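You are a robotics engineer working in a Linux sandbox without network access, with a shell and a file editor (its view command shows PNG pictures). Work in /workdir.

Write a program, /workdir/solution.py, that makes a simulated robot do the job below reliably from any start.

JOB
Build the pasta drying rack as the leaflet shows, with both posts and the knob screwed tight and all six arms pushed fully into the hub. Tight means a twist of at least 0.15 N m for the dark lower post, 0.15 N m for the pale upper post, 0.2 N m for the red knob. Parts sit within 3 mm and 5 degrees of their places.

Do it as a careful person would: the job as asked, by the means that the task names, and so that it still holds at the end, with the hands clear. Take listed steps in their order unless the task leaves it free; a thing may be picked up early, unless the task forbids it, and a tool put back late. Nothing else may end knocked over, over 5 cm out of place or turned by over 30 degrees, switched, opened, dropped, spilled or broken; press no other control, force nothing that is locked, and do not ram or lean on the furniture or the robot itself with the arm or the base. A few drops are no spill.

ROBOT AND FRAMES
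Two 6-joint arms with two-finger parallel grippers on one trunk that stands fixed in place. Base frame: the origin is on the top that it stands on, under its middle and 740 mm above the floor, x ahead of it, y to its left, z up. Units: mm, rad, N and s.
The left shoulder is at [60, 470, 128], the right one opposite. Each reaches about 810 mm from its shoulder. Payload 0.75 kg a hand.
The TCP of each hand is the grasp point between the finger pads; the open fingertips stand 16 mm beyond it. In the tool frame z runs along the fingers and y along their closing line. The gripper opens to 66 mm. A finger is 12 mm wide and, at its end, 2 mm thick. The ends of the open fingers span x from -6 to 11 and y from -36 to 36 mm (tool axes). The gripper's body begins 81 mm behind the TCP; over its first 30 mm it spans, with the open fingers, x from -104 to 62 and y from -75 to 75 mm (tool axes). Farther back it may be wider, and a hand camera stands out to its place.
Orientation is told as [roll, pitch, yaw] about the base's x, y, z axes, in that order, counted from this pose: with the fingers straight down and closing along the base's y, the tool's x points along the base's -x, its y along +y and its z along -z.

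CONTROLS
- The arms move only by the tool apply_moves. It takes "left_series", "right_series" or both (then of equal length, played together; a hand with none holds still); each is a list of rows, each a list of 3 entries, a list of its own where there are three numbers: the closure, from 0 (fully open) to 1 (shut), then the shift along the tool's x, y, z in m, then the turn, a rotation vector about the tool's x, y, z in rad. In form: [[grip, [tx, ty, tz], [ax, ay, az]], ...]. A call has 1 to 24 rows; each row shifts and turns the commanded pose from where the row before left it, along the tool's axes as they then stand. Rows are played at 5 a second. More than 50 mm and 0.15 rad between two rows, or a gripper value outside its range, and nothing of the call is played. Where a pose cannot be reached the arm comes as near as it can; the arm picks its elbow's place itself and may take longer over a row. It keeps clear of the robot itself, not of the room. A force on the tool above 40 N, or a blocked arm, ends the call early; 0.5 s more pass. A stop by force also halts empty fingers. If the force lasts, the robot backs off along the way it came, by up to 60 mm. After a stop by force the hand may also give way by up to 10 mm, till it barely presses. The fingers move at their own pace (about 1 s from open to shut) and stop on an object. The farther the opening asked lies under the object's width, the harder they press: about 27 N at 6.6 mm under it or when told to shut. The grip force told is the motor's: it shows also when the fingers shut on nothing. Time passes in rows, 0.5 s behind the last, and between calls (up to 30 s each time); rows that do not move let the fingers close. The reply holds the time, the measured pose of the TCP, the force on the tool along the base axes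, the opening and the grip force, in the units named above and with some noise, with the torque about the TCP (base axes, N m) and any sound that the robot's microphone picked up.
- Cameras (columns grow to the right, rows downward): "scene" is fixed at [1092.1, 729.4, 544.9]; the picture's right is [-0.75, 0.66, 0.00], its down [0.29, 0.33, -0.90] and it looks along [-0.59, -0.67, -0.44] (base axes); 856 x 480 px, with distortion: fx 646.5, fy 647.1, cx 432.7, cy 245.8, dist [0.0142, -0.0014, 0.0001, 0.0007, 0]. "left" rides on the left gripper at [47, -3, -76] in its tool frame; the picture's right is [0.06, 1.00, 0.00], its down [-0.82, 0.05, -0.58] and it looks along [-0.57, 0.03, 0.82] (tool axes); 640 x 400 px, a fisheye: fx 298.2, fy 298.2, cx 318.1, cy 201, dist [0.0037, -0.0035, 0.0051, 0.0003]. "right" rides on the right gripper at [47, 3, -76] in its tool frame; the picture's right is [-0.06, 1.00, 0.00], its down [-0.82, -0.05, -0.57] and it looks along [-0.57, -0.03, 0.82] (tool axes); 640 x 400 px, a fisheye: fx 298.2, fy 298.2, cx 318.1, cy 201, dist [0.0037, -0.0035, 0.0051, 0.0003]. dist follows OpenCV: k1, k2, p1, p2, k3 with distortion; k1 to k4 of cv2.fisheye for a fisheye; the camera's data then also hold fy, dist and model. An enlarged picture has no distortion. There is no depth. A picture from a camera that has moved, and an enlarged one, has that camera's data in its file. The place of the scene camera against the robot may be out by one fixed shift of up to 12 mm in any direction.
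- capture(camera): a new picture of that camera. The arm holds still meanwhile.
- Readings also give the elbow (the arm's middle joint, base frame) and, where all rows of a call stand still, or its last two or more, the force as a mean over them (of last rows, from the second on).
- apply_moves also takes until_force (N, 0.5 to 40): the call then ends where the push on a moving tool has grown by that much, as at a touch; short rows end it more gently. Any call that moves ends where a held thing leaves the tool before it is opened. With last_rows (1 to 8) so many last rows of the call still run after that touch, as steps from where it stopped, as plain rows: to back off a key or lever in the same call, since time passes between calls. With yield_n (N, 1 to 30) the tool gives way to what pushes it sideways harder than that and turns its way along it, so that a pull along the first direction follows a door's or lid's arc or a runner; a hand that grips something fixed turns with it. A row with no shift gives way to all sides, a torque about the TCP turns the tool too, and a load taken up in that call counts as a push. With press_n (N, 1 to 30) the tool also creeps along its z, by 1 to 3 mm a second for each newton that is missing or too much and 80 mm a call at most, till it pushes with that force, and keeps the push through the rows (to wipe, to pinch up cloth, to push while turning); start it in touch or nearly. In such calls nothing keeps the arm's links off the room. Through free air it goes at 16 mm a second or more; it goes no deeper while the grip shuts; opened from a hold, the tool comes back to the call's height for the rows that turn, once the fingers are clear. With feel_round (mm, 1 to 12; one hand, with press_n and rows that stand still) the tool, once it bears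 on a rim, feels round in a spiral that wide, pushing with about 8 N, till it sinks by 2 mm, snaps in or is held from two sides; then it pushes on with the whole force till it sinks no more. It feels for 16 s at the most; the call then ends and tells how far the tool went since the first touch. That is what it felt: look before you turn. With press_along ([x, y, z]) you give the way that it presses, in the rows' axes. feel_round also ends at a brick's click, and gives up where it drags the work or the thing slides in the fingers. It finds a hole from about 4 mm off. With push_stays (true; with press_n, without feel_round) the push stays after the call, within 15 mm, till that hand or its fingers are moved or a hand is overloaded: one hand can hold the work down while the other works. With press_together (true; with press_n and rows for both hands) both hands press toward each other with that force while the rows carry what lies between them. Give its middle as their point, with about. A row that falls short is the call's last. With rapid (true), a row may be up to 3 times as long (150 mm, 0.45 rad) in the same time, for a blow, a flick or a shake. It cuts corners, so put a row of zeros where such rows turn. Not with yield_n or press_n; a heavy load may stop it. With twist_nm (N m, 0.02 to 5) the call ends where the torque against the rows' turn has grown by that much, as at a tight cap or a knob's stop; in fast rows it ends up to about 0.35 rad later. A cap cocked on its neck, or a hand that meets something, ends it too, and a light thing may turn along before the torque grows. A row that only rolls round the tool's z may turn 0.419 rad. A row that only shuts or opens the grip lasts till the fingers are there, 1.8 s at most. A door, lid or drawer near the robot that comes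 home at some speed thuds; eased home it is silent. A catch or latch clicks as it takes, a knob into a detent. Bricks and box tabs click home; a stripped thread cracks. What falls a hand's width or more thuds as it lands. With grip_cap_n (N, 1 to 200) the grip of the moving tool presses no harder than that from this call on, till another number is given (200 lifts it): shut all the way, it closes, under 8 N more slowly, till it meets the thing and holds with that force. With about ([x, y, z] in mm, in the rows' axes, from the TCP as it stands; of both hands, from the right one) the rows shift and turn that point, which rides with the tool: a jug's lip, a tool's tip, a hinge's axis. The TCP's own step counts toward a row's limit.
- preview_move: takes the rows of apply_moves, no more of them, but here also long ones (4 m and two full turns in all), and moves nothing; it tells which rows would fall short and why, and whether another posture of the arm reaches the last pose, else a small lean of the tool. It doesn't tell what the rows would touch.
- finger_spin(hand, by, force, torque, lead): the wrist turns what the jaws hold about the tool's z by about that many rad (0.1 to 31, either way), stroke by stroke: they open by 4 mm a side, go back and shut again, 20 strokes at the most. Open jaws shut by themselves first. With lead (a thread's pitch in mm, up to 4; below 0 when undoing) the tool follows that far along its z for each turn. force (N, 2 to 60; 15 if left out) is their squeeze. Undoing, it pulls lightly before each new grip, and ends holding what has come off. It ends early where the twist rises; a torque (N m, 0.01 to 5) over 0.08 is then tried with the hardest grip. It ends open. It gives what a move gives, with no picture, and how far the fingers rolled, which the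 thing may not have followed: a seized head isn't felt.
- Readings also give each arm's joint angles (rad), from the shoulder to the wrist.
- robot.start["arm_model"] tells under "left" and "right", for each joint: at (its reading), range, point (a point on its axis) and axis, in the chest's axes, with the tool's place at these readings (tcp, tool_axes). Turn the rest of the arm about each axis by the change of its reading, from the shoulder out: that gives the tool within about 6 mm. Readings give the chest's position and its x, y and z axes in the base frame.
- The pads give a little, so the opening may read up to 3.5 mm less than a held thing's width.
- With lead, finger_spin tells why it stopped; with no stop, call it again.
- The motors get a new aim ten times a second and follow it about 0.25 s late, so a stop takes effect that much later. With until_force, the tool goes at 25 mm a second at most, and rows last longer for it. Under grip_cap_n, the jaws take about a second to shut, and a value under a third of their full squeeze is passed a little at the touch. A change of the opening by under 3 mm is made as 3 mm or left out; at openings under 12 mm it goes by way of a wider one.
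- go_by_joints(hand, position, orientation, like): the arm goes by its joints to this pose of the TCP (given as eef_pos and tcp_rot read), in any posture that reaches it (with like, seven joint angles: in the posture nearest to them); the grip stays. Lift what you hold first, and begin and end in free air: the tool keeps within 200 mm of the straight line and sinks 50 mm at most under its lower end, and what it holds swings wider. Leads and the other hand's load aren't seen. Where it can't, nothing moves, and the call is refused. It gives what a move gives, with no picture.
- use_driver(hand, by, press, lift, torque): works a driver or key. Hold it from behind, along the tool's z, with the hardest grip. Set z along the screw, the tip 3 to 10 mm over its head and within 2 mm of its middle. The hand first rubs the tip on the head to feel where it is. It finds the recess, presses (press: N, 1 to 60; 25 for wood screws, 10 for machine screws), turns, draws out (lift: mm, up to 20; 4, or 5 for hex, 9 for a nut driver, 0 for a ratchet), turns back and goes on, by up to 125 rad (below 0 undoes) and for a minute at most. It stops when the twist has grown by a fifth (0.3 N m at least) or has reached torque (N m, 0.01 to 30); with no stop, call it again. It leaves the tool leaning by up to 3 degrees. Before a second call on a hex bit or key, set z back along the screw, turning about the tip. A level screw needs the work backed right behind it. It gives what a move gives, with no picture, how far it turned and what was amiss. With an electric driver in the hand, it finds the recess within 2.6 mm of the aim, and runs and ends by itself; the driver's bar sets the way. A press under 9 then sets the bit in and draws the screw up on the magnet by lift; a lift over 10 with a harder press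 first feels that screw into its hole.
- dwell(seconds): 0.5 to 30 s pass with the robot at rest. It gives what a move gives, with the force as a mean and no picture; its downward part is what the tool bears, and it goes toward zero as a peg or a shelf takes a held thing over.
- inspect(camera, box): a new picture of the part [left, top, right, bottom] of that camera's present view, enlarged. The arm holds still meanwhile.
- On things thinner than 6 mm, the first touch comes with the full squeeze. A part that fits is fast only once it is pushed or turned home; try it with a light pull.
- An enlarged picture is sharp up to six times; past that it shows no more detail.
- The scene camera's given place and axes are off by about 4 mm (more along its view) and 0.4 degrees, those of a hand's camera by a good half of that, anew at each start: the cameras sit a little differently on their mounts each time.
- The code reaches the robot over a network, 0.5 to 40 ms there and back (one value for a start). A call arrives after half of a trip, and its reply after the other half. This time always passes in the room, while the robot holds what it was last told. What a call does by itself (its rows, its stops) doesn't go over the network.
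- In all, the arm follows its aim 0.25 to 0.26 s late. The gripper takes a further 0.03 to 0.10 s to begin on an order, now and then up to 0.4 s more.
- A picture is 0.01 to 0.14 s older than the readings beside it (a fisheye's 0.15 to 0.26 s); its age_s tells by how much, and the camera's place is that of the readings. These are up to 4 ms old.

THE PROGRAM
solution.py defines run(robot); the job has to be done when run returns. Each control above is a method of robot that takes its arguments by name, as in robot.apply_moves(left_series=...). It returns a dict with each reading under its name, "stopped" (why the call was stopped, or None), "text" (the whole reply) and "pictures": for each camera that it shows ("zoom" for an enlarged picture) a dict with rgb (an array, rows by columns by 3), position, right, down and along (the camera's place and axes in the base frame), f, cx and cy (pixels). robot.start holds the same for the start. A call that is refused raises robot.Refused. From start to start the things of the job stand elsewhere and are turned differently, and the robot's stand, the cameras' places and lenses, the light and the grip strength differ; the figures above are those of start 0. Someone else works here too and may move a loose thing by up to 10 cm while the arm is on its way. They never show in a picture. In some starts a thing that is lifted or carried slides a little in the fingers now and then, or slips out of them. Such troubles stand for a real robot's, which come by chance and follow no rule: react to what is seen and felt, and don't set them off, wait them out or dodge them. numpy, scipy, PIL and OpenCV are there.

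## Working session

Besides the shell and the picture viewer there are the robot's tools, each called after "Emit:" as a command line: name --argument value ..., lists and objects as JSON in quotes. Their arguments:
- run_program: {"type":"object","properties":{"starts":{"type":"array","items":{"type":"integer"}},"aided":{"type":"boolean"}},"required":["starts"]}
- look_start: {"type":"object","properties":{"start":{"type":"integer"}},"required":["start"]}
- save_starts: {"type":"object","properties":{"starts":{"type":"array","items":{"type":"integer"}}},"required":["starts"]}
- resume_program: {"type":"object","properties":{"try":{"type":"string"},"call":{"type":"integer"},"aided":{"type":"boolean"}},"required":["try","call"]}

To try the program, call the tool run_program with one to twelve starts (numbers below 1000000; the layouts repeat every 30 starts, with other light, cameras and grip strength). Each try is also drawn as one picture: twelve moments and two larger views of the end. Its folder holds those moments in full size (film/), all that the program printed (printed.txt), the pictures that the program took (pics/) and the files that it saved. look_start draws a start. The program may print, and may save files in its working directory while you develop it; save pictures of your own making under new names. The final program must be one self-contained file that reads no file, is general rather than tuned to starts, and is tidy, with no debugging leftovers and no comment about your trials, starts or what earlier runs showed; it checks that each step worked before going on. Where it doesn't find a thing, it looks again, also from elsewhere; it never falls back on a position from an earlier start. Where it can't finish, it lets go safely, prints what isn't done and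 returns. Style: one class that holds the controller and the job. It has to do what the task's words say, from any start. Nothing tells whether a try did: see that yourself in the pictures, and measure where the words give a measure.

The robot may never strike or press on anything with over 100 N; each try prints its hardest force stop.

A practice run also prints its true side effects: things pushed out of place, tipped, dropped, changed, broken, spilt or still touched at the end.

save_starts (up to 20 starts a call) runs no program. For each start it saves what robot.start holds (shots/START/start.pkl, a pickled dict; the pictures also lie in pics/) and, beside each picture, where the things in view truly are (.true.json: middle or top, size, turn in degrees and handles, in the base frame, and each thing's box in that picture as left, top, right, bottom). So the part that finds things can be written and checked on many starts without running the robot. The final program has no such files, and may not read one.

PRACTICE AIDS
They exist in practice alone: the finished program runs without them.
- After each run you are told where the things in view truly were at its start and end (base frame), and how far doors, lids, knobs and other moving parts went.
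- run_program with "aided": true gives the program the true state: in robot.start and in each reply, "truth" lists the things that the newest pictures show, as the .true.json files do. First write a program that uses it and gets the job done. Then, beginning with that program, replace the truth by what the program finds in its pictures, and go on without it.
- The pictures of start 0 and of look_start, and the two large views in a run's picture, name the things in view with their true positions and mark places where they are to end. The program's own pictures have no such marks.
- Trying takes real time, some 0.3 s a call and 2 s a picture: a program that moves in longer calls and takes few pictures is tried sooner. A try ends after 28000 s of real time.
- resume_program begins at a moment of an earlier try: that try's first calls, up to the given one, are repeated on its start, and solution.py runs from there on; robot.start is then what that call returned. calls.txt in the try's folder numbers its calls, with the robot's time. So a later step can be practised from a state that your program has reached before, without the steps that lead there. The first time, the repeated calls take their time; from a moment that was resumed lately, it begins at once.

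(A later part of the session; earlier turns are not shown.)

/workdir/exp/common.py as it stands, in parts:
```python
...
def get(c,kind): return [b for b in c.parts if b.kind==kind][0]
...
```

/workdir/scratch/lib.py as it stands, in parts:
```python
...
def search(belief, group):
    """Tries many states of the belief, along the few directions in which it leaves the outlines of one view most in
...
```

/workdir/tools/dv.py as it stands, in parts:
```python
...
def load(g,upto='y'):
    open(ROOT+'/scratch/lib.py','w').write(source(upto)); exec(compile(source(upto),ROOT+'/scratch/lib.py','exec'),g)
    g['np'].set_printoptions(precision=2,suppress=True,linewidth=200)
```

View /workdir/scratch/v.jpg

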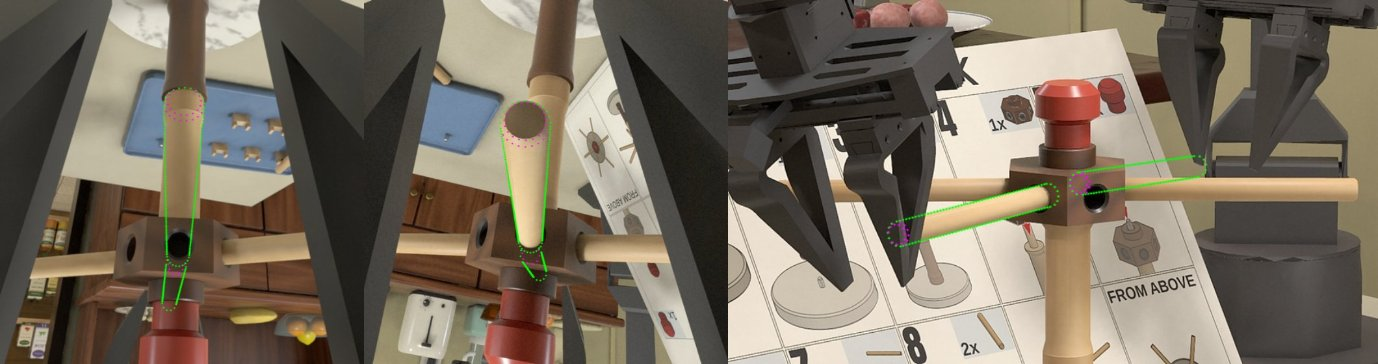

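```bash
cd /workdir; cat > scratch/supp.py <<'E'
import re,glob,sys,numpy as np,collections
D=collections.defaultdict(list)
for f in glob.glob('runs/02[78]_start*/log.txt'):
    for l in open(f,errors='ignore'):
        if ' look ' not in l: continue
        items=re.findall(r'(\w+)([+-])\[(\[[\d/\[\]]*\])\]',l)
        kinds={k for k,_,_ in items}
        for k,s,v in items:
            if s!='+': continue
            sup=np.array(re.findall(r'\[(\d+)/(\d+)\]',v),float)
            if len(sup)<2: continue
            u=sup[sup[:,1]>=25]
            if len(u): D[k+('_only' if len(kinds)==1 else '')].append(((u[:,0]/u[:,1]).min(),f.split('/')[1],l[:6],v))
for k,v in sorted(D.items()):
    a=np.array([x[0] for x in v]); print(k,len(a),np.histogram(a,[0,.1,.2,.3,.4,.5,.6,.7,.8,1.01])[0])
for x in sorted(D['arm_only'])[:26]: print('%.2f'%x[0],*x[1:])
E
python3 scratch/supp.py
```

```text
arm 1068 [  0   0   1   8  44 142  98 112 663]
arm_only 2970 [  11    3    0    0    0    3    4   21 2928]
dark 618 [  2   3   1   1   1   4  30 121 455]
dark_only 65 [ 0  2  0  7  1  0  0  2 53]
foot 682 [  2   0   3   0   0   2  20  12 643]
foot_only 31 [ 0  0  0  0  0  0  4  5 22]
hub 2373 [   0    1    5    5    4   12   14  160 2172]
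hub_only 116 [ 0  0  0  0  0  3  5 11 97]
knob 2283 [   4    1    5    5    4   26  173  402 1663]
knob_only 146 [  1   0   0   0   1   2  13  15 114]
pale 2435 [   4    2    7   12   12   32   41  100 2225]
pale_only 83 [ 0  0  0  0  0  1  0  5 77]
tray_only 1031 [   0    0    0    1    0    0    0    2 1028]
0.01 028_start43 [765]  [1/138]/[82/133]
0.01 028_start46 [1053] [27/37]/[1/72]
0.01 028_start43 [790]  [2/137]/[81/131]
0.02 028_start43 [755]  [2/114]/[84/130]
0.03 028_start43 [780]  [3/113]/[87/131]
0.03 028_start43 [742]  [4/138]/[81/132]
0.03 028_start43 [834]  [4/132]/[86/127]
0.05 028_start43 [813]  [6/131]/[84/130]
0.05 028_start43 [736]  [6/118]/[89/131]
0.08 028_start43 [827]  [9/115]/[87/129]
0.09 028_start43 [852]  [12/139]/[82/123]
0.11 028_start43 [803]  [13/116]/[87/129]
0.14 028_start43 [846]  [16/117]/[89/127]
0.14 028_start30 [917]  [63/95]/[0/0]/[7/50]
0.53 027_start19 [743]  [34/35]/[171/172]/[23/43]
0.57 028_start43 [930]  [26/46]/[38/62]/[44/69]
0.59 028_start30 [977]  [119/202]/[134/151]
0.63 027_start2 [842]  [38/38]/[179/180]/[19/30]
0.66 028_start42 [893]  [33/34]/[154/154]/[66/100]
0.69 028_start43 [868]  [33/48]/[51/64]/[64/71]
0.69 028_start48 [979]  [0/0]/[122/176]/[135/135]
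0.71 028_start48 [971]  [11/11]/[125/177]/[127/127]
0.71 027_start5 [1158] [173/181]/[92/129]
0.73 028_start46 [1327] [0/0]/[127/175]/[113/113]
0.73 028_start48 [987]  [0/0]/[129/177]/[135/135]
0.74 028_start46 [1319] [0/0]/[132/179]/[114/114]
```

```bash
cd /workdir; cat >> scratch/supp.py <<'E'
print()
for k in D:
    if k.startswith('arm_only'): continue
    for x in sorted(D[k]):
        if x[0]<0.3: print(k,'%.2f'%x[0],x[1].replace('_start',':'),*x[2:])
E
python3 scratch/supp.py | sed -n '/^$/,$p' | sort -k3,3 -k4,4 | cut -c1-100
```

```text
pale 0.24 027:1 [1083] [15/62]/[61/61]/[57/58]
pale 0.17 027:1 [688]  [11/63]/[62/63]/[55/56]
dark 0.01 027:11 [179]  [2/164]/[117/117]
dark 0.22 027:13 [202]  [180/231]/[31/144]
pale 0.25 027:13 [757]  [16/63]/[75/75]/[69/70]
hub 0.16 027:19 [504]  [17/107]/[177/261]
knob 0.24 027:19 [504]  [36/152]/[131/154]
pale 0.04 027:19 [715]  [0/0]/[1/26]/[29/29]
hub 0.29 027:19 [719]  [57/68]/[83/86]/[13/45]
knob 0.03 027:19 [719]  [30/37]/[54/64]/[1/32]
hub 0.24 027:19 [723]  [56/67]/[85/88]/[10/41]
knob 0.00 027:19 [950]  [28/37]/[69/79]/[0/26]
knob 0.08 027:19 [954]  [30/37]/[64/78]/[2/26]
hub 0.25 027:19 [958]  [56/67]/[94/96]/[8/32]
hub 0.30 027:19 [962]  [56/66]/[96/97]/[11/37]
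knob 0.04 027:19 [962]  [31/37]/[63/75]/[1/26]
hub 0.26 027:19 [966]  [64/74]/[90/92]/[10/38]
arm 0.24 027:3 [1187] [65/95]/[21/88]
pale 0.08 027:3 [859]  [0/0]/[2/25]/[35/43]
pale 0.24 027:5 [1104] [0/0]/[6/25]/[19/20]
pale 0.08 027:8 [1025] [0/0]/[2/25]/[72/74]
foot 0.27 027:8 [129]  [25/92]/[37/37]
pale 0.07 027:8 [721]  [0/0]/[2/27]/[70/71]
pale 0.21 028:30 [702]  [57/61]/[7/34]/[72/74]
dark_only 0.17 028:42 [136]  [90/137]/[19/109]
dark_only 0.14 028:42 [156]  [147/202]/[15/110]
foot 0.24 028:42 [162]  [8/33]/[153/210]/[204/225]
dark 0.09 028:42 [165]  [86/142]/[12/130]/[17/135]
foot 0.26 028:42 [165]  [8/31]/[148/210]/[203/225]
dark 0.12 028:42 [173]  [95/143]/[20/139]/[17/136]
foot 0.03 028:42 [173]  [1/31]/[154/212]/[198/218]
dark 0.12 028:42 [178]  [87/142]/[24/161]/[18/150]
foot 0.04 028:42 [178]  [1/25]/[138/200]/[192/212]
knob 0.17 028:42 [744]  [91/95]/[9/53]
knob 0.21 028:42 [747]  [121/128]/[13/61]
knob 0.23 028:42 [750]  [121/127]/[14/62]
knob 0.21 028:42 [753]  [73/92]/[13/61]
pale 0.28 028:42 [893]  [59/61]/[7/25]/[32/33]
knob 0.26 028:43 [1249] [34/48]/[68/75]/[7/27]
dark 0.12 028:43 [175]  [21/170]/[120/121]
knob_only 0.09 028:43 [455]  [181/238]/[5/56]
pale 0.15 028:46 [689]  [4/27]/[70/70]
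pale 0.24 028:46 [704]  [6/25]/[70/70]
pale 0.30 028:48 [810]  [8/27]/[45/46]
```

```bash
cd /workdir; for s in 30 34 36 37 41 45 46 48; do echo "== $s"; grep -E "^\[[0-9]+\] (gap|stroke|held|DONE [dpk]|TROUBLE add)" runs/028_start$s/log.txt | awk '{ if ($2=="gap") printf "%sx%s ", $3,$4; else if ($2=="stroke") printf "\n%s n%s t%s: ", $3,$4,$5; else if ($2=="held") printf "h%s ", substr($3,1,1); else printf "%s %s ", $2,$3}'; echo; done 2>&1 | cut -c1-260
```

```text
== 30

right n18 t24.00: hF 1x5.13 1x4.67 1x4.18 1x3.74 1x3.27 1x2.88 1x2.44 1x2.02 1x1.58 1x1.06 1x0.64 1x0.51 1x0.49 DONE dark 
right n19 t40.00: hT 3x4.42 3x2.83 3x1.49 2x0.68 2x0.71 DONE pale TROUBLE add_to_rack 
right n19 t56.00: hT 3x6.33 3x4.91 3x3.49 3x2.14 3x0.74 2x0.33 2x0.39 DONE knob 
== 34

left n18 t16.00: hF 1x5.13 1x4.72 1x4.19 1x3.80 1x3.33 1x2.92 1x2.50 1x1.99 1x1.63 1x1.13 1x0.71 1x0.48 1x0.52 1x0.41 DONE dark 
left n20 t40.00: hT 3x4.04 3x2.32 3x0.35 2x-0.26 2x0.24 TROUBLE add_to_rack 
left n20 t40.00: hT 2x0.67 DONE pale 
left n18 t56.00: hT 3x6.37 3x5.09 3x3.72 3x2.38 3x1.03 2x0.15 2x0.22 DONE knob 
== 36

left n18 t32.00: hT 3x4.32 3x2.96 3x1.74 2x0.77 2x0.70 DONE dark 
right n18 t48.00: hT 3x4.46 3x3.02 3x1.78 2x0.56 2x0.53 DONE pale 
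right n16 t48.00: hT 3x6.66 3x5.50 3x4.39 3x3.18 3x2.02 3x0.84 2x0.37 2x0.33 DONE knob 
== 37

left n16 t16.00: hF 1x4.96 1x4.45 1x3.93 1x3.69 1x3.18 1x2.95 1x2.50 1x2.14 1x1.75 1x1.37 1x0.89 1x0.49 1x0.21 1x0.19 1x0.12 DONE dark 
left n19 t40.00: hT 3x4.53 3x2.96 3x1.57 2x0.70 2x0.63 DONE pale 
left n18 t56.00: hT 3x6.31 3x5.01 3x3.63 3x2.27 3x0.91 2x0.12 2x0.11 DONE knob 
== 41

left n17 t16.00: hF 1x5.16 1x4.80 1x4.43 1x4.05 1x3.67 1x3.28 1x2.82 1x2.49 1x2.05 1x1.64 1x1.25 1x0.83 1x0.58 1x0.63 1x0.60 DONE dark 
left n17 t24.00: hT 3x4.24 3x2.94 3x1.78 3x0.58 2x0.58 DONE pale TROUBLE add_to_rack 
left n17 t40.00: hT 3x6.49 3x5.24 3x3.99 3x2.73 3x1.47 2x0.66 2x0.30 2x0.31 DONE knob 
== 45

right n46 t0.00: hF 1x4.28 1x2.98 1x2.60 1x1.57 1x0.25 1x0.25 1x0.23 DONE dark 
right n22 t8.00: hT 3x4.23 3x2.61 3x1.13 TROUBLE add_to_rack 
right n45 t0.00: hT TROUBLE add_to_rack 
right n46 t0.00: hT TROUBLE add_to_rack TROUBLE add_to_rack 
right n46 t0.00: hT TROUBLE add_to_rack 
right n46 t0.00: hT TROUBLE add_to_rack 
== 46

left n20 t16.00: hF 1x5.20 1x4.68 1x4.04 1x3.80 1x3.16 1x2.67 1x2.08 1x1.67 1x1.13 1x0.70 1x0.48 1x0.51 1x0.45 DONE dark 
left n18 t24.00: hT 3x4.12 3x3.11 3x1.80 2x0.89 2x0.74 DONE pale 
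left n20 t56.00: hT 3x6.31 3x4.81 3x3.27 3x1.89 2x0.84 2x0.53 DONE knob 
== 48

left n18 t16.00: hF 1x4.98 1x4.59 1x4.27 1x3.70 1x3.32 1x2.85 1x2.41 1x1.99 1x1.52 1x1.14 1x0.70 1x0.59 1x0.69 DONE dark 
left n19 t40.00: hT 3x3.84 3x2.40 3x0.96 2x0.16 2x0.17 DONE pale 
left n17 t48.00: hT 3x6.47 3x5.23 3x3.99 3x2.79 3x1.62 2x0.84 2x0.30 2x0.24 DONE knob 
```

```bash
cd /workdir; cat > scratch/tq.py <<'E'
import re,glob,sys,numpy as np,pickle
for f in sorted(glob.glob('runs/%s_start*/log.txt'%sys.argv[1])):
    T=[];out=[]
    L=pickle.load(open(f.replace('log.txt','log.pkl'),'rb'))
    g=max(d.get('left_grasp_force',0) for d in L),max(d.get('right_grasp_force',0) for d in L)
    for l in open(f,errors='ignore'):
        m=re.search(r"end \[(.*?)\] T \[(.*?)\] F \[(.*?)\] (\S+)",l)
        if m: T.append(float(m[2].split()[2]))
        m=re.search(r'DONE (dark|pale|knob)',l)
        if m and T: out.append('%s run %.2f last %s'%(m[1],np.median(T[:-3] or T),np.array(T[-3:]))); T=[]
    print(f.split('/')[1][9:],np.round(g),' | '.join(out))
E
python3 scratch/tq.py 028;python3 scratch/tq.py 027
```

```text
30 [35. 34.] dark run 0.11 last [-0.07  0.04  0.15] | pale run 0.01 last [0.42 0.17 0.03] | knob run 0.04 last [0.78 0.39 0.51]
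34 [34. 34.] dark run 0.03 last [0.32 0.33 0.13] | pale run 0.00 last [0.35 0.07 0.45] | knob run 0.09 last [0.57 0.72 0.44]
36 [31. 31.] dark run -0.07 last [0.24 0.33 0.51] | pale run 0.30 last [0.21 0.6  0.53] | knob run 0.09 last [0.02 0.14 0.52]
37 [34. 34.] dark run -0.01 last [0.22 0.28 0.1 ] | pale run 0.14 last [0.63 0.6  0.37] | knob run 0.08 last [ 0.16  0.62 -0.05]
38 [23. 23.] dark run 0.02 last [0.18 0.28 0.14] | pale run 0.10 last [0.39 0.42 0.25] | knob run 0.03 last [ 0.18 -0.14  0.08]
41 [30. 30.] dark run 0.02 last [0.07 0.17 0.08] | pale run 0.03 last [0.19 0.41 0.15] | knob run 0.05 last [0.03 0.46 0.07]
42 [34. 34.] dark run 0.08 last [0.48 0.19 0.03] | pale run 0.08 last [0.35 0.32 0.37] | knob run 0.10 last [0.49 0.49 0.11]
43 [34. 34.] dark run 0.16 last [0.44 0.21 0.18] | pale run 0.07 last [0.04 0.47 0.13] | knob run 0.10 last [-0.11  0.    0.27]
45 [30. 31.] dark run 0.07 last [0.11 0.18 0.09]
46 [29. 29.] dark run 0.02 last [0.22 0.21 0.11] | pale run -0.01 last [0.14 0.25 0.28] | knob run 0.06 last [-0.08  0.31  0.13]
48 [29. 29.] dark run 0.01 last [-0.06  0.2  -0.03] | pale run 0.16 last [-0.04 -0.06  0.47] | knob run 0.15 last [ 0.19 -0.11  0.47]
49 [34. 34.] dark run 0.15 last [-0.09  0.35  0.2 ] | pale run -0.06 last [0.11 0.45 0.11] | knob run 0.09 last [0.35 0.08 0.45]
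1 [24. 25.] dark run 0.02 last [0.15 0.14 0.22] | pale run -0.04 last [0.51 0.41 0.37] | knob run 0.07 last [0.36 0.36 0.16]
10 [34. 34.] dark run 0.04 last [0.25 0.23 0.21] | pale run 0.18 last [0.22 0.46 0.13] | knob run 0.19 last [0.09 0.12 0.27]
11 [31. 32.] 
13 [28. 28.] dark run 0.17 last [0.39 0.36 0.34] | pale run 0.16 last [0.84 0.86 0.65] | knob run 0.21 last [0.15 0.17 0.22]
14 [30. 30.] dark run 0.04 last [0.13 0.13 0.14] | pale run 0.17 last [0.22 0.23 0.46] | knob run 0.18 last [0.19 0.02 0.19]
17 [33. 34.] dark run 0.14 last [-0.03 -0.09  0.04] | pale run 0.16 last [-0.18  0.16  0.33] | knob run 0.20 last [-0.05 -0.02  0.23]
19 [34. 34.] dark run 0.08 last [0.33 0.18 0.13] | pale run 0.11 last [0.02 0.43 0.19] | knob run 0.12 last [-0.05 -0.06 -0.11]
2 [34. 34.] dark run 0.16 last [0.62 0.59 0.39] | pale run 0.10 last [0.47 0.46 0.31] | knob run 0.01 last [0.24 0.42 0.27]
3 [28. 28.] dark run 0.04 last [-0.06  0.    0.  ] | pale run 0.07 last [0.19 0.16 0.18] | knob run 0.07 last [-0.18  0.44  0.29]
5 [34. 34.] dark run -0.01 last [0.13 0.4  0.35] | pale run 0.14 last [0.45 0.58 0.55] | knob run -0.19 last [0.62 0.75 0.41]
8 [29. 28.] dark run 0.05 last [0.06 0.14 0.18] | pale run 0.08 last [-0.04  0.35  0.09] | knob run 0.17 last [-0.02  0.36  0.02]
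9 [29. 29.] dark run 0.08 last [ 0.16 -0.04  0.21] | pale run 0.16 last [0.13 0.02 0.37] | knob run 0.08 last [0.24 0.37 0.13]
```

```bash
cd /workdir; grep -vE "look|^ *File|^    |^Trace|^Runtime" runs/028_start45/log.txt | awk -F'[][]' '$2>=290 && $2<=420' | cut -c1-200 | head -40; python3 - <<'E'
import re,glob,numpy as np
W=[]
for f in glob.glob('/workdir/runs/02[78]_start*/log.txt'):
    for l in open(f,errors='ignore'):
        m=re.search(r"stroke \w+ (\d+) (\S+)",l)
        if m: n,t=int(m[1]),float(m[2])
        m=re.search(r"end \[(.*?)\] T \[(.*?)\] F \[(.*?)\] (\S+)",l)
        if m: d=np.array(m[1].split(),float); W.append((np.hypot(*d[:2]),d[2],n,t,float(m[4]),f.split('/')[-2],l[:6]))
W.sort(reverse=True)
print(len(W),np.percentile([w[0] for w in W],[50,90,97,99]))
for w in W[:14]: print(np.round(w[:5],1),*w[5:])
E
```

```text
[292]   end [-1.59  1.41  0.97] T [ 0.51 -0.31  0.15] F [-15.1 -19.8  -9.9] 28.40
[300]   end [-1.1   1.28  0.54] T [-0.17  0.39  0.04] F [12.4 17.4 13.8] 28.40
[304] gap 3 1.13 [393.64 -62.86  -0.08] [-0.19 -0.28] [-0.02 -0.23]
[308]   end [-3.62  3.4  -6.06] T [ 0.27 -0.2   0.59] F [-16.8 -22.8 -13.3] 25.90
[313]   STOP stopped in row 6 (right hand): the held thing left the tool; the commanded pose is now the measured one
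[313]   end [-1.92  0.23  4.62] T [ 0.3  -0.13 -0.01] F [-1.3 -2.8  0. ] 0.00
[313] TROUBLE add_to_rack the fingers have lost the part that they were turning Traceback (most recent call last):
[321] sits True 0.89 [-0.22 -0.18] [-0.02 -0.39]
[321] stroke right 45 0.00
[333] held True [ 7.1 -3.8 13.8] [397.12   1.12  36.92]
[340]   STOP stopped in row 19 (right hand): the held thing left the tool; the commanded pose is now the measured one
[340]   end [ 3.08 -3.63  0.52] T [ 0.33 -0.19  0.06] F [ -7.9 -10.7  -6.6] 0.00
[340] TROUBLE add_to_rack the fingers have lost the part that they were turning Traceback (most recent call last):
[347] sits True 0.87 [-0.15 -0.09] [-0.06 -0.39]
[347] stroke right 46 0.00
[359] held True [-3.2  4.4  9.8] [387.13   8.46  37.11]
[368]   STOP stopped in row 22 (right hand): the held thing left the tool; the commanded pose is now the measured one
[368]   end [-6.67  9.79  5.03] T [-0.43  0.15 -0.02] F [13.9 21.5 14.9] 0.00
[368] TROUBLE add_to_rack the fingers have lost the part that they were turning 
[372] TROUBLE add_to_rack the left arm was stopped on its way 
[379] sits True 0.80 [-0.18 -0.13] [-0.03 -0.33]
[379] stroke right 46 0.00
[394] held True [ 0.8  3.3 16.7] [381.66  13.9   37.13]
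[403]   end [-5.61  4.15  0.16] T [ 0.29 -0.13  0.27] F [-3.6 -0.4 -2.2] 21.90
[414]   STOP stopped in row 15 (right hand): the held thing left the tool; the commanded pose is now the measured one
[414]   end [-16.28  12.71   5.82] T [-0.2   0.02 -0.05] F [ 6.  17.1  6.7] 0.00
[414] TROUBLE add_to_rack the fingers have lost the part that they were turning 
1078 [1.65378255 3.67753755 6.45276152 9.61326335]
[23.2  4.1 46.   0.   0. ] 027_start3 [172] 
[20.7  5.8 46.   0.   0. ] 028_start45 [414] 
[12.3 11.3 46.   0.   0. ] 028_start45 [444] 
[12.1 -0.9 16.  40.  32.6] 028_start38 [523] 
[11.8  5.  46.   0.   0. ] 028_start45 [368] 
[10.6 -8.  20.  40.  24.6] 028_start34 [335] 
[10.3 -1.6 17.  40.  28.7] 028_start41 [510] 
[10.2 -8.3 18.  16.  27.6] 028_start34 [191] 
[10.1 -0.5 17.  40.  28.5] 028_start41 [512] 
[ 9.9  4.  17.  40.  26.3] 027_start19 [501] 
[ 9.7 -1.1 18.  56.  30.8] 027_start17 [552] 
[ 9.6  1.5 19.  48.  29.2] 027_start13 [614] 
[ 9.4 -5.9 17.  40.  29.5] 027_start17 [593] 
[ 9.2 -1.6 18.  56.  32.2] 028_start34 [576] 
```

```bash
cd /workdir; grep -vE "^ *File|^    |^Trace|^Runtime" runs/028_start42/log.txt | awk -F'[][]' '$2<=260' | grep -E "dark|TROUBLE|STOP|TEXT| of " | cut -c1-200 | head -50; cat tools/replay.py | head -40; cat tools/mock.py | head -70
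```

```text
[16]   look 1.7s 5 of 8 tool 1.5 0.0
[19]   look 2.0s 6 of 9 tool 1.4 0.0
[24]   look 0.9s 5 of 6 tool 1.1 8.9
[26]   look 0.6s 3 of 12 tool 0.6 2.3
[29]   look 4.7s 5 of 12 tool 0.3 2.5
[60]   look 0.1s dark+[[0/0]/[60/65]/[78/105]][ 0.1 -0.2 -0.1] tool 0.0 0.0
[61]   look 0.1s dark+[[91/129]][0.4 1.9 0.4] tool 0.0 0.0
[61] grasp dark ('right', np.float64(1.0), np.int64(29), np.float64(41.0), 65, array([-51.38,  -0.  ,  25.36]), array([-0.22,  0.  , -0.98]))
[63]   look 0.1s dark-[[48/219]][0. 0. 0.] tool 0.0 0.1
[65]   look 0.3s dark+[[45/122]/[88/123]][ 3.8 19.5  6.4] tool 0.2 1.7
[67]   look 0.1s dark+[[94/127]][-0.1 -0.6  0. ] tool 0.0 0.6
[67] grasp dark ('right', np.float64(1.0), np.int64(29), np.float64(53.0), 65, array([-51.38,   0.  ,  25.36]), array([-0.24,  0.  , -0.97]))
[69]   look 0.1s dark-[[82/223]][0. 0. 0.] tool 0.0 0.2
[71]   look 0.2s dark+[[48/129]/[86/124]][0.7 4.7 2.1] tool 0.0 0.3
[75]   look 0.3s dark-[[82/220]][0. 0. 0.] tool 0.0 0.1
[77]   look 0.2s dark+[[56/157]/[87/131]][0.4 2.3 1.7] tool 0.1 1.1
[83]   look 0.2s dark+[[86/124]][-0.2  1.1 -0.5] tool 0.0 0.5
[83] grasp dark ('right', np.float64(1.0), np.int64(29), np.float64(53.0), 65, array([-51.38,   0.  ,  25.36]), array([-0.25,  0.  , -0.97]))
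[85]   look 0.1s dark-[[80/223]][0. 0. 0.] tool 0.0 0.1
[87]   look 0.2s dark+[[46/127]/[91/125]][0.7 5.  1.6] tool 0.0 0.6
[90]   look 0.1s dark-[[82/223]][0. 0. 0.] tool 0.0 0.1
[92]   look 0.2s dark+[[61/172]/[91/127]][0.9 5.6 2.6] tool 0.1 0.9
[99]   look 0.1s dark+[[83/127]][ 2.   1.4 -1.5] tool 0.0 0.6
[99] grasp dark ('right', np.float64(1.0), np.int64(29), np.float64(53.0), 65, array([-51.38,   0.  ,  25.36]), array([-0.22,  0.  , -0.98]))
[101]   look 0.1s dark-[[81/230]][0. 0. 0.] tool 0.0 0.1
[103]   look 0.2s dark+[[45/127]/[82/125]][ 0.7  3.5 -0.3] tool 0.0 0.4
[108]   look 0.1s dark-[[65/212]][0. 0. 0.] tool 0.0 0.1
[110]   look 0.2s dark+[[59/164]/[90/133]][1.  5.6 2.1] tool 0.1 0.9
[116]   look 0.2s dark+[[89/186]/[98/150]][-0.4 -0.7  0.9] tool 0.0 0.5
[122]   look 1.4s dark-[[76/209]/[9/99]/[13/90]][-1.   0.4  0.5] foot+[[3/4]/[145/209]/[205/225]][0.1 0.5 0. ] tool 1.8 1.1
[125]   look 1.4s dark-[[75/207]/[9/98]/[14/90]][-0.1 -0.1 -0.1] foot+[[3/5]/[142/210]/[201/220]][-0.   0.1  0. ] tool 0.2 0.2
[128]   look 0.8s dark-[[63/181]/[7/82]/[11/58]][-0.1 -0.  -0.1] foot+[[3/4]/[144/209]/[204/223]][0. 0. 0.] tool 0.2 0.1
[128] TROUBLE add_to_rack the lower post is not seen over its stud Traceback (most recent call last):
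[136]   look 0.1s dark+[[90/137]/[19/109]][ 53.4  -1.3 -14.3] tool 0.1 0.6
[142]   look 0.7s dark-[[39/133]/[21/139]/[25/134]][-1.4 -0.4 -1.7] foot+[[27/41]/[145/205]/[198/217]][0.2 0.3 0. ] tool 1.3 1.8
[145]   look 0.8s dark-[[77/136]/[15/133]/[22/137]][-0.1  0.  -0.3] foot+[[28/42]/[145/207]/[200/221]][ 0.1 -0.   0. ] tool 0.2 0.3
[148]   look 0.8s dark-[[47/123]/[22/129]/[18/133]][-0.   0.  -0.1] foot+[[28/41]/[149/207]/[201/222]][ 0. -0.  0.] tool 0.2 0.1
[148] TROUBLE add_to_rack the lower post is not seen over its stud Traceback (most recent call last):
[156]   look 0.2s dark+[[147/202]/[15/110]][ 2.4 -3.3 -5.3] tool 0.1 0.6
[162]   look 0.6s dark-[[76/140]/[13/140]/[19/135]][-0.9 -0.  -0.5] foot+[[8/33]/[153/210]/[204/225]][0.2 0.2 0. ] tool 1.0 0.8
[165]   look 0.5s dark+[[86/142]/[12/130]/[17/135]][-4.1 -0.6  6. ] foot+[[8/31]/[148/210]/[203/225]][-0.2  0.1 -0. ] tool 0.1 1.5
[173]   look 0.4s dark+[[95/143]/[20/139]/[17/136]][ 0.7 -0.4 -0.7] foot+[[1/31]/[154/212]/[198/218]][-0.1 -0.5 -0. ] tool 0.3 0.7
[178]   look 0.5s dark+[[87/142]/[24/161]/[18/150]][ 0.3 -0.5  0.6] foot+[[1/25]/[138/200]/[192/212]][-0.1 -0.1 -0. ] tool 0.2 0.6
[183]   look 0.6s dark-[[0/230]/[7/223]/[0/167]][ 0.  -0.3 -0. ] foot+[[26/26]/[87/89]/[166/176]][ 0.  -0.3 -0. ] tool 0.3 2.5
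[183] TROUBLE add_to_rack the lower post did not stay on its stud 
[189]   look 0.2s dark-[[0/167]][ 0.  -0.1 -0. ] foot+[[170/175]][ 0.  -0.1 -0. ] tool 0.0 0.0
[192] sought dark True [559.38 -83.27  19.95]
[193]   look 0.1s dark+[[119/175]][-0.5 -3.8 -2. ] tool 0.0 0.0
[193] grasp dark ('right', np.float64(1.9), np.int64(29), np.float64(53.0), 55, array([-46.15,   0.  ,  34.41]), array([-0.59, -0.  , -0.81]))
[195]   look 0.1s dark+[[161/249]][ 0.8 -2.4 -2.6] tool 0.1 3.5
# python3 tools/replay.py RUN CALL METHOD [skip [checkpoint 'code using c']] -> scratch/rp_RUN_CALL.pkl = (builder dict, args) on entering METHOD once CALL calls are made
import sys,os,pickle,json,glob
run,N,method=sys.argv[1],int(sys.argv[2]),sys.argv[3]; skip=[int(sys.argv[4]) if len(sys.argv)>4 else 0]
D='/workdir/runs/'+run; W='/workdir/scratch/rp_%s_%d'%(run,N); os.makedirs(W,exist_ok=True); os.chdir(W); RUN=run
exec(compile(open(D+'/solution.py').read(),D+'/solution.py','exec'))
REC=pickle.load(open(D+'/log.pkl','rb')); FILES=[f for f in sorted(glob.glob(D+'/pics/*.png'),key=lambda f:int(os.path.basename(f).split('_')[0])) if not os.path.basename(f).startswith('000')]
class Rep:
    Refused=KeyError
    def __init__(s):
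        s.start=pickle.load(open(D+'/start.pkl' if os.path.exists(D+'/start.pkl') else '/workdir/shots/%s/start.pkl'%RUN.split('start')[1],'rb')); s.i=0
    def __getattr__(s,name):
        if name.startswith('__'): raise AttributeError(name)
        def f(**kw):
            pic=('inspect','capture')
            if name not in pic and REC[s.i]['call'] in pic: return dict([d for d in REC[:s.i] if d['call'] not in pic][-1])
            while name in pic and REC[s.i]['call'] not in pic: ME[0].note_readings(REC[s.i]); s.i+=1
            d=dict(REC[s.i]); s.i+=1; POS[0]=s.i
            if name in('inspect','capture'):
                p=FILES.pop(0); j=json.load(open(p[:-3]+'json')); j['rgb']=cv2.imread(p)[...,::-1].copy(); d['pictures']={os.path.basename(p)[:-4].split('_')[1]:j}
            return d
        return f
_m=getattr(RackBuilder,method)
def hook(self,*a,**k):
    if POS[0]>=N:
        if skip[0]==0:
            self.robot=None; pickle.dump((self.__dict__,a,k),open(W+'.pkl','wb')); print('saved at',POS[0],flush=True); os._exit(0)
        skip[0]-=1
    return _m(self,*a,**k)
setattr(RackBuilder,method,hook); checkpoint=lambda *a:None
ME=[None]; POS=[0]; _c=RackBuilder.call
def call2(self,*a,**k): ME[0]=self; return _c(self,*a,**k)
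RackBuilder.call=call2; R=Rep()
if len(sys.argv)>5:
    c=resumed(R,D+'/state_%s.pkl'%sys.argv[5]); R.i=POS[0]=BASE[0]; del FILES[:sum(d['call'] in('inspect','capture') for d in REC[:R.i])]
    RackBuilder.build_stand=lambda s:None; RackBuilder.__init__=lambda s,r:s.__dict__.update(c.__dict__); exec(sys.argv[6])
else: main(R)
# kinematic smoke test: python3 tools/mock.py N [func]   (solution.py must be built)
import sys,os,pickle,time
MD=os.environ.get('MOCKDIR','/workdir/scratch/mock'); os.makedirs(MD,exist_ok=True); os.chdir(MD)
exec(compile(open('/workdir/solution.py').read(),'/workdir/solution.py','exec'))
if 'truth_bodies' not in globals(): exec(open('/workdir/tools/draw.py').read())
exec(open('/workdir/tools/fake.py').read())
n=int(sys.argv[1]); C,T=fake(n%100); add_loose(C,T,n//100); C.foot.links[0].at[:3,:3]=np.eye(3); C.place_parts(); C.rack=[C.foot]
for b in C.parts:
    if b.kind=='hub' or b.kind=='foot': pass
class Mock:
    Refused=KeyError
    def __init__(s): s.start=C.robot.start; s.cmd={a.name:a.q+SAG for a in C.arms}; s.q={a.name:a.q.copy() for a in C.arms}; s.op={a.name:66.0 for a in C.arms}; s.t=0; s.n=0; s.width=30
    def reply(s):
        r={'stopped':None,'text':''}; s.n+=1
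        for a in C.arms:
            q=s.q[a.name]; t=forward(a,q); k=a.name+'_'
            r.update({k+'eef_pos':t[:3,3],k+'tcp_rot':Rotation.from_matrix(t[:3,:3]@DOWN).as_euler('xyz'),k+'joint angles':np.insert(q*a.sign,2,0),k+'ft_force':[0,0,0],k+'torque':[0,0,0],k+'opening':s.op[a.name],k+'grasp_force':0})
        return r
    def apply_moves(s,left_series=None,right_series=None,**kw):
        for a,rows in zip(C.arms,(left_series,right_series)):
            if rows:
                assert len(rows)<=24; t=forward(a,s.cmd[a.name])
                for g,d,v in rows:
                    assert 0<=g<=1 and norm(d)<=.05 and norm(v)<=.15,(d,v); t=t@pose(np.array(d)*1000,turn(v)); g0=inverse(a,t)[0]-SAG; s.q[a.name]=np.clip(s.q[a.name],g0-FRICTION_BAND,g0+FRICTION_BAND)
                q=inverse(a,t)[0]; assert norm(forward(a,q)-t)<.01,'unreachable'; s.cmd[a.name]=q; s.op[a.name]=66*(1-g) if g<1 else s.width-1
        s.t+=.5+.2*len(left_series or right_series); return s.reply()
    def dwell(s,**k): return s.reply()
    def capture(s,**k): return s.reply()
M=Mock(); C.robot=M
for a in C.arms: a.aim=a.q+SAG
RackBuilder.survey=lambda s:None; RackBuilder.picture=lambda s,*a,**k:None
RackBuilder.look=lambda s,b,v:(s.place_parts(),[setattr(x,'support',np.array([[50,50]])) for x in b],list(b))[2]
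RackBuilder.find=lambda s,b,*a,**k:(s.knows(b) or s.remember(b),True)[1]
_g=RackBuilder.grip
def grip(s,b,g): M.width=g.width; return _g(s,b,g)
RackBuilder.grip=grip
_t=RackBuilder.turn_once
def turn_once(s,a,tools,w,p):
    M.width=w; _t(s,a,tools,w,p); b=s.rack[-1]; b.links[-1].at[2,3]-=min(PITCH*(len(tools)-1)/STEPS,max(0,s.height_over_seat(b)-.3)); s.place_parts()
RackBuilder.turn_once=turn_once
_e=RackBuilder.exert
def exert(s,eff):
    for a,tool,f in eff:
        for h,d in s.spokes.items():
            if s.hole_way(h)@f<-.9*norm(f) and s.tip_in_hole(d,h)[2]<18.5: d.links[-1].at[:3,3]-=HOLES[h]*min(3,18.51-s.tip_in_hole(d,h)[2])
    return _e(s,[(a,t,f*.02) for a,t,f in eff])
RackBuilder.exert=exert
_d=RackBuilder.try_depth
def try_depth(s,a,h,d,r,w=0):
    M.width=12; a.load.tw=getattr(a.load,'tw',0); now=s.depth_in(a.load,h); need=(0,0,5,0,1,0)[h]
    return _d(s,a,h,(max(now,6.3) if now>4 else d) if a.load.tw>=need else d,r,w)
_w=RackBuilder.twist
def twist(s,a,h,r): a.load.tw+=1; return _w(s,a,h,r)
RackBuilder.try_depth=try_depth; RackBuilder.twist=twist; dow=lambda c:''
checkpoint=lambda *a:None; tt=lambda *a:[]
_R=RackBuilder; t0=time.time()
class Fac:
    def __call__(s,r): return C
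    def __getattr__(s,k): return getattr(_R,k)
RackBuilder=Fac(); run(M); print(n,'sim',round(M.t),'calls',M.n,'real',round(time.time()-t0))
if len(sys.argv)>2: exec(open('/workdir/'+sys.argv[2]).read())
```

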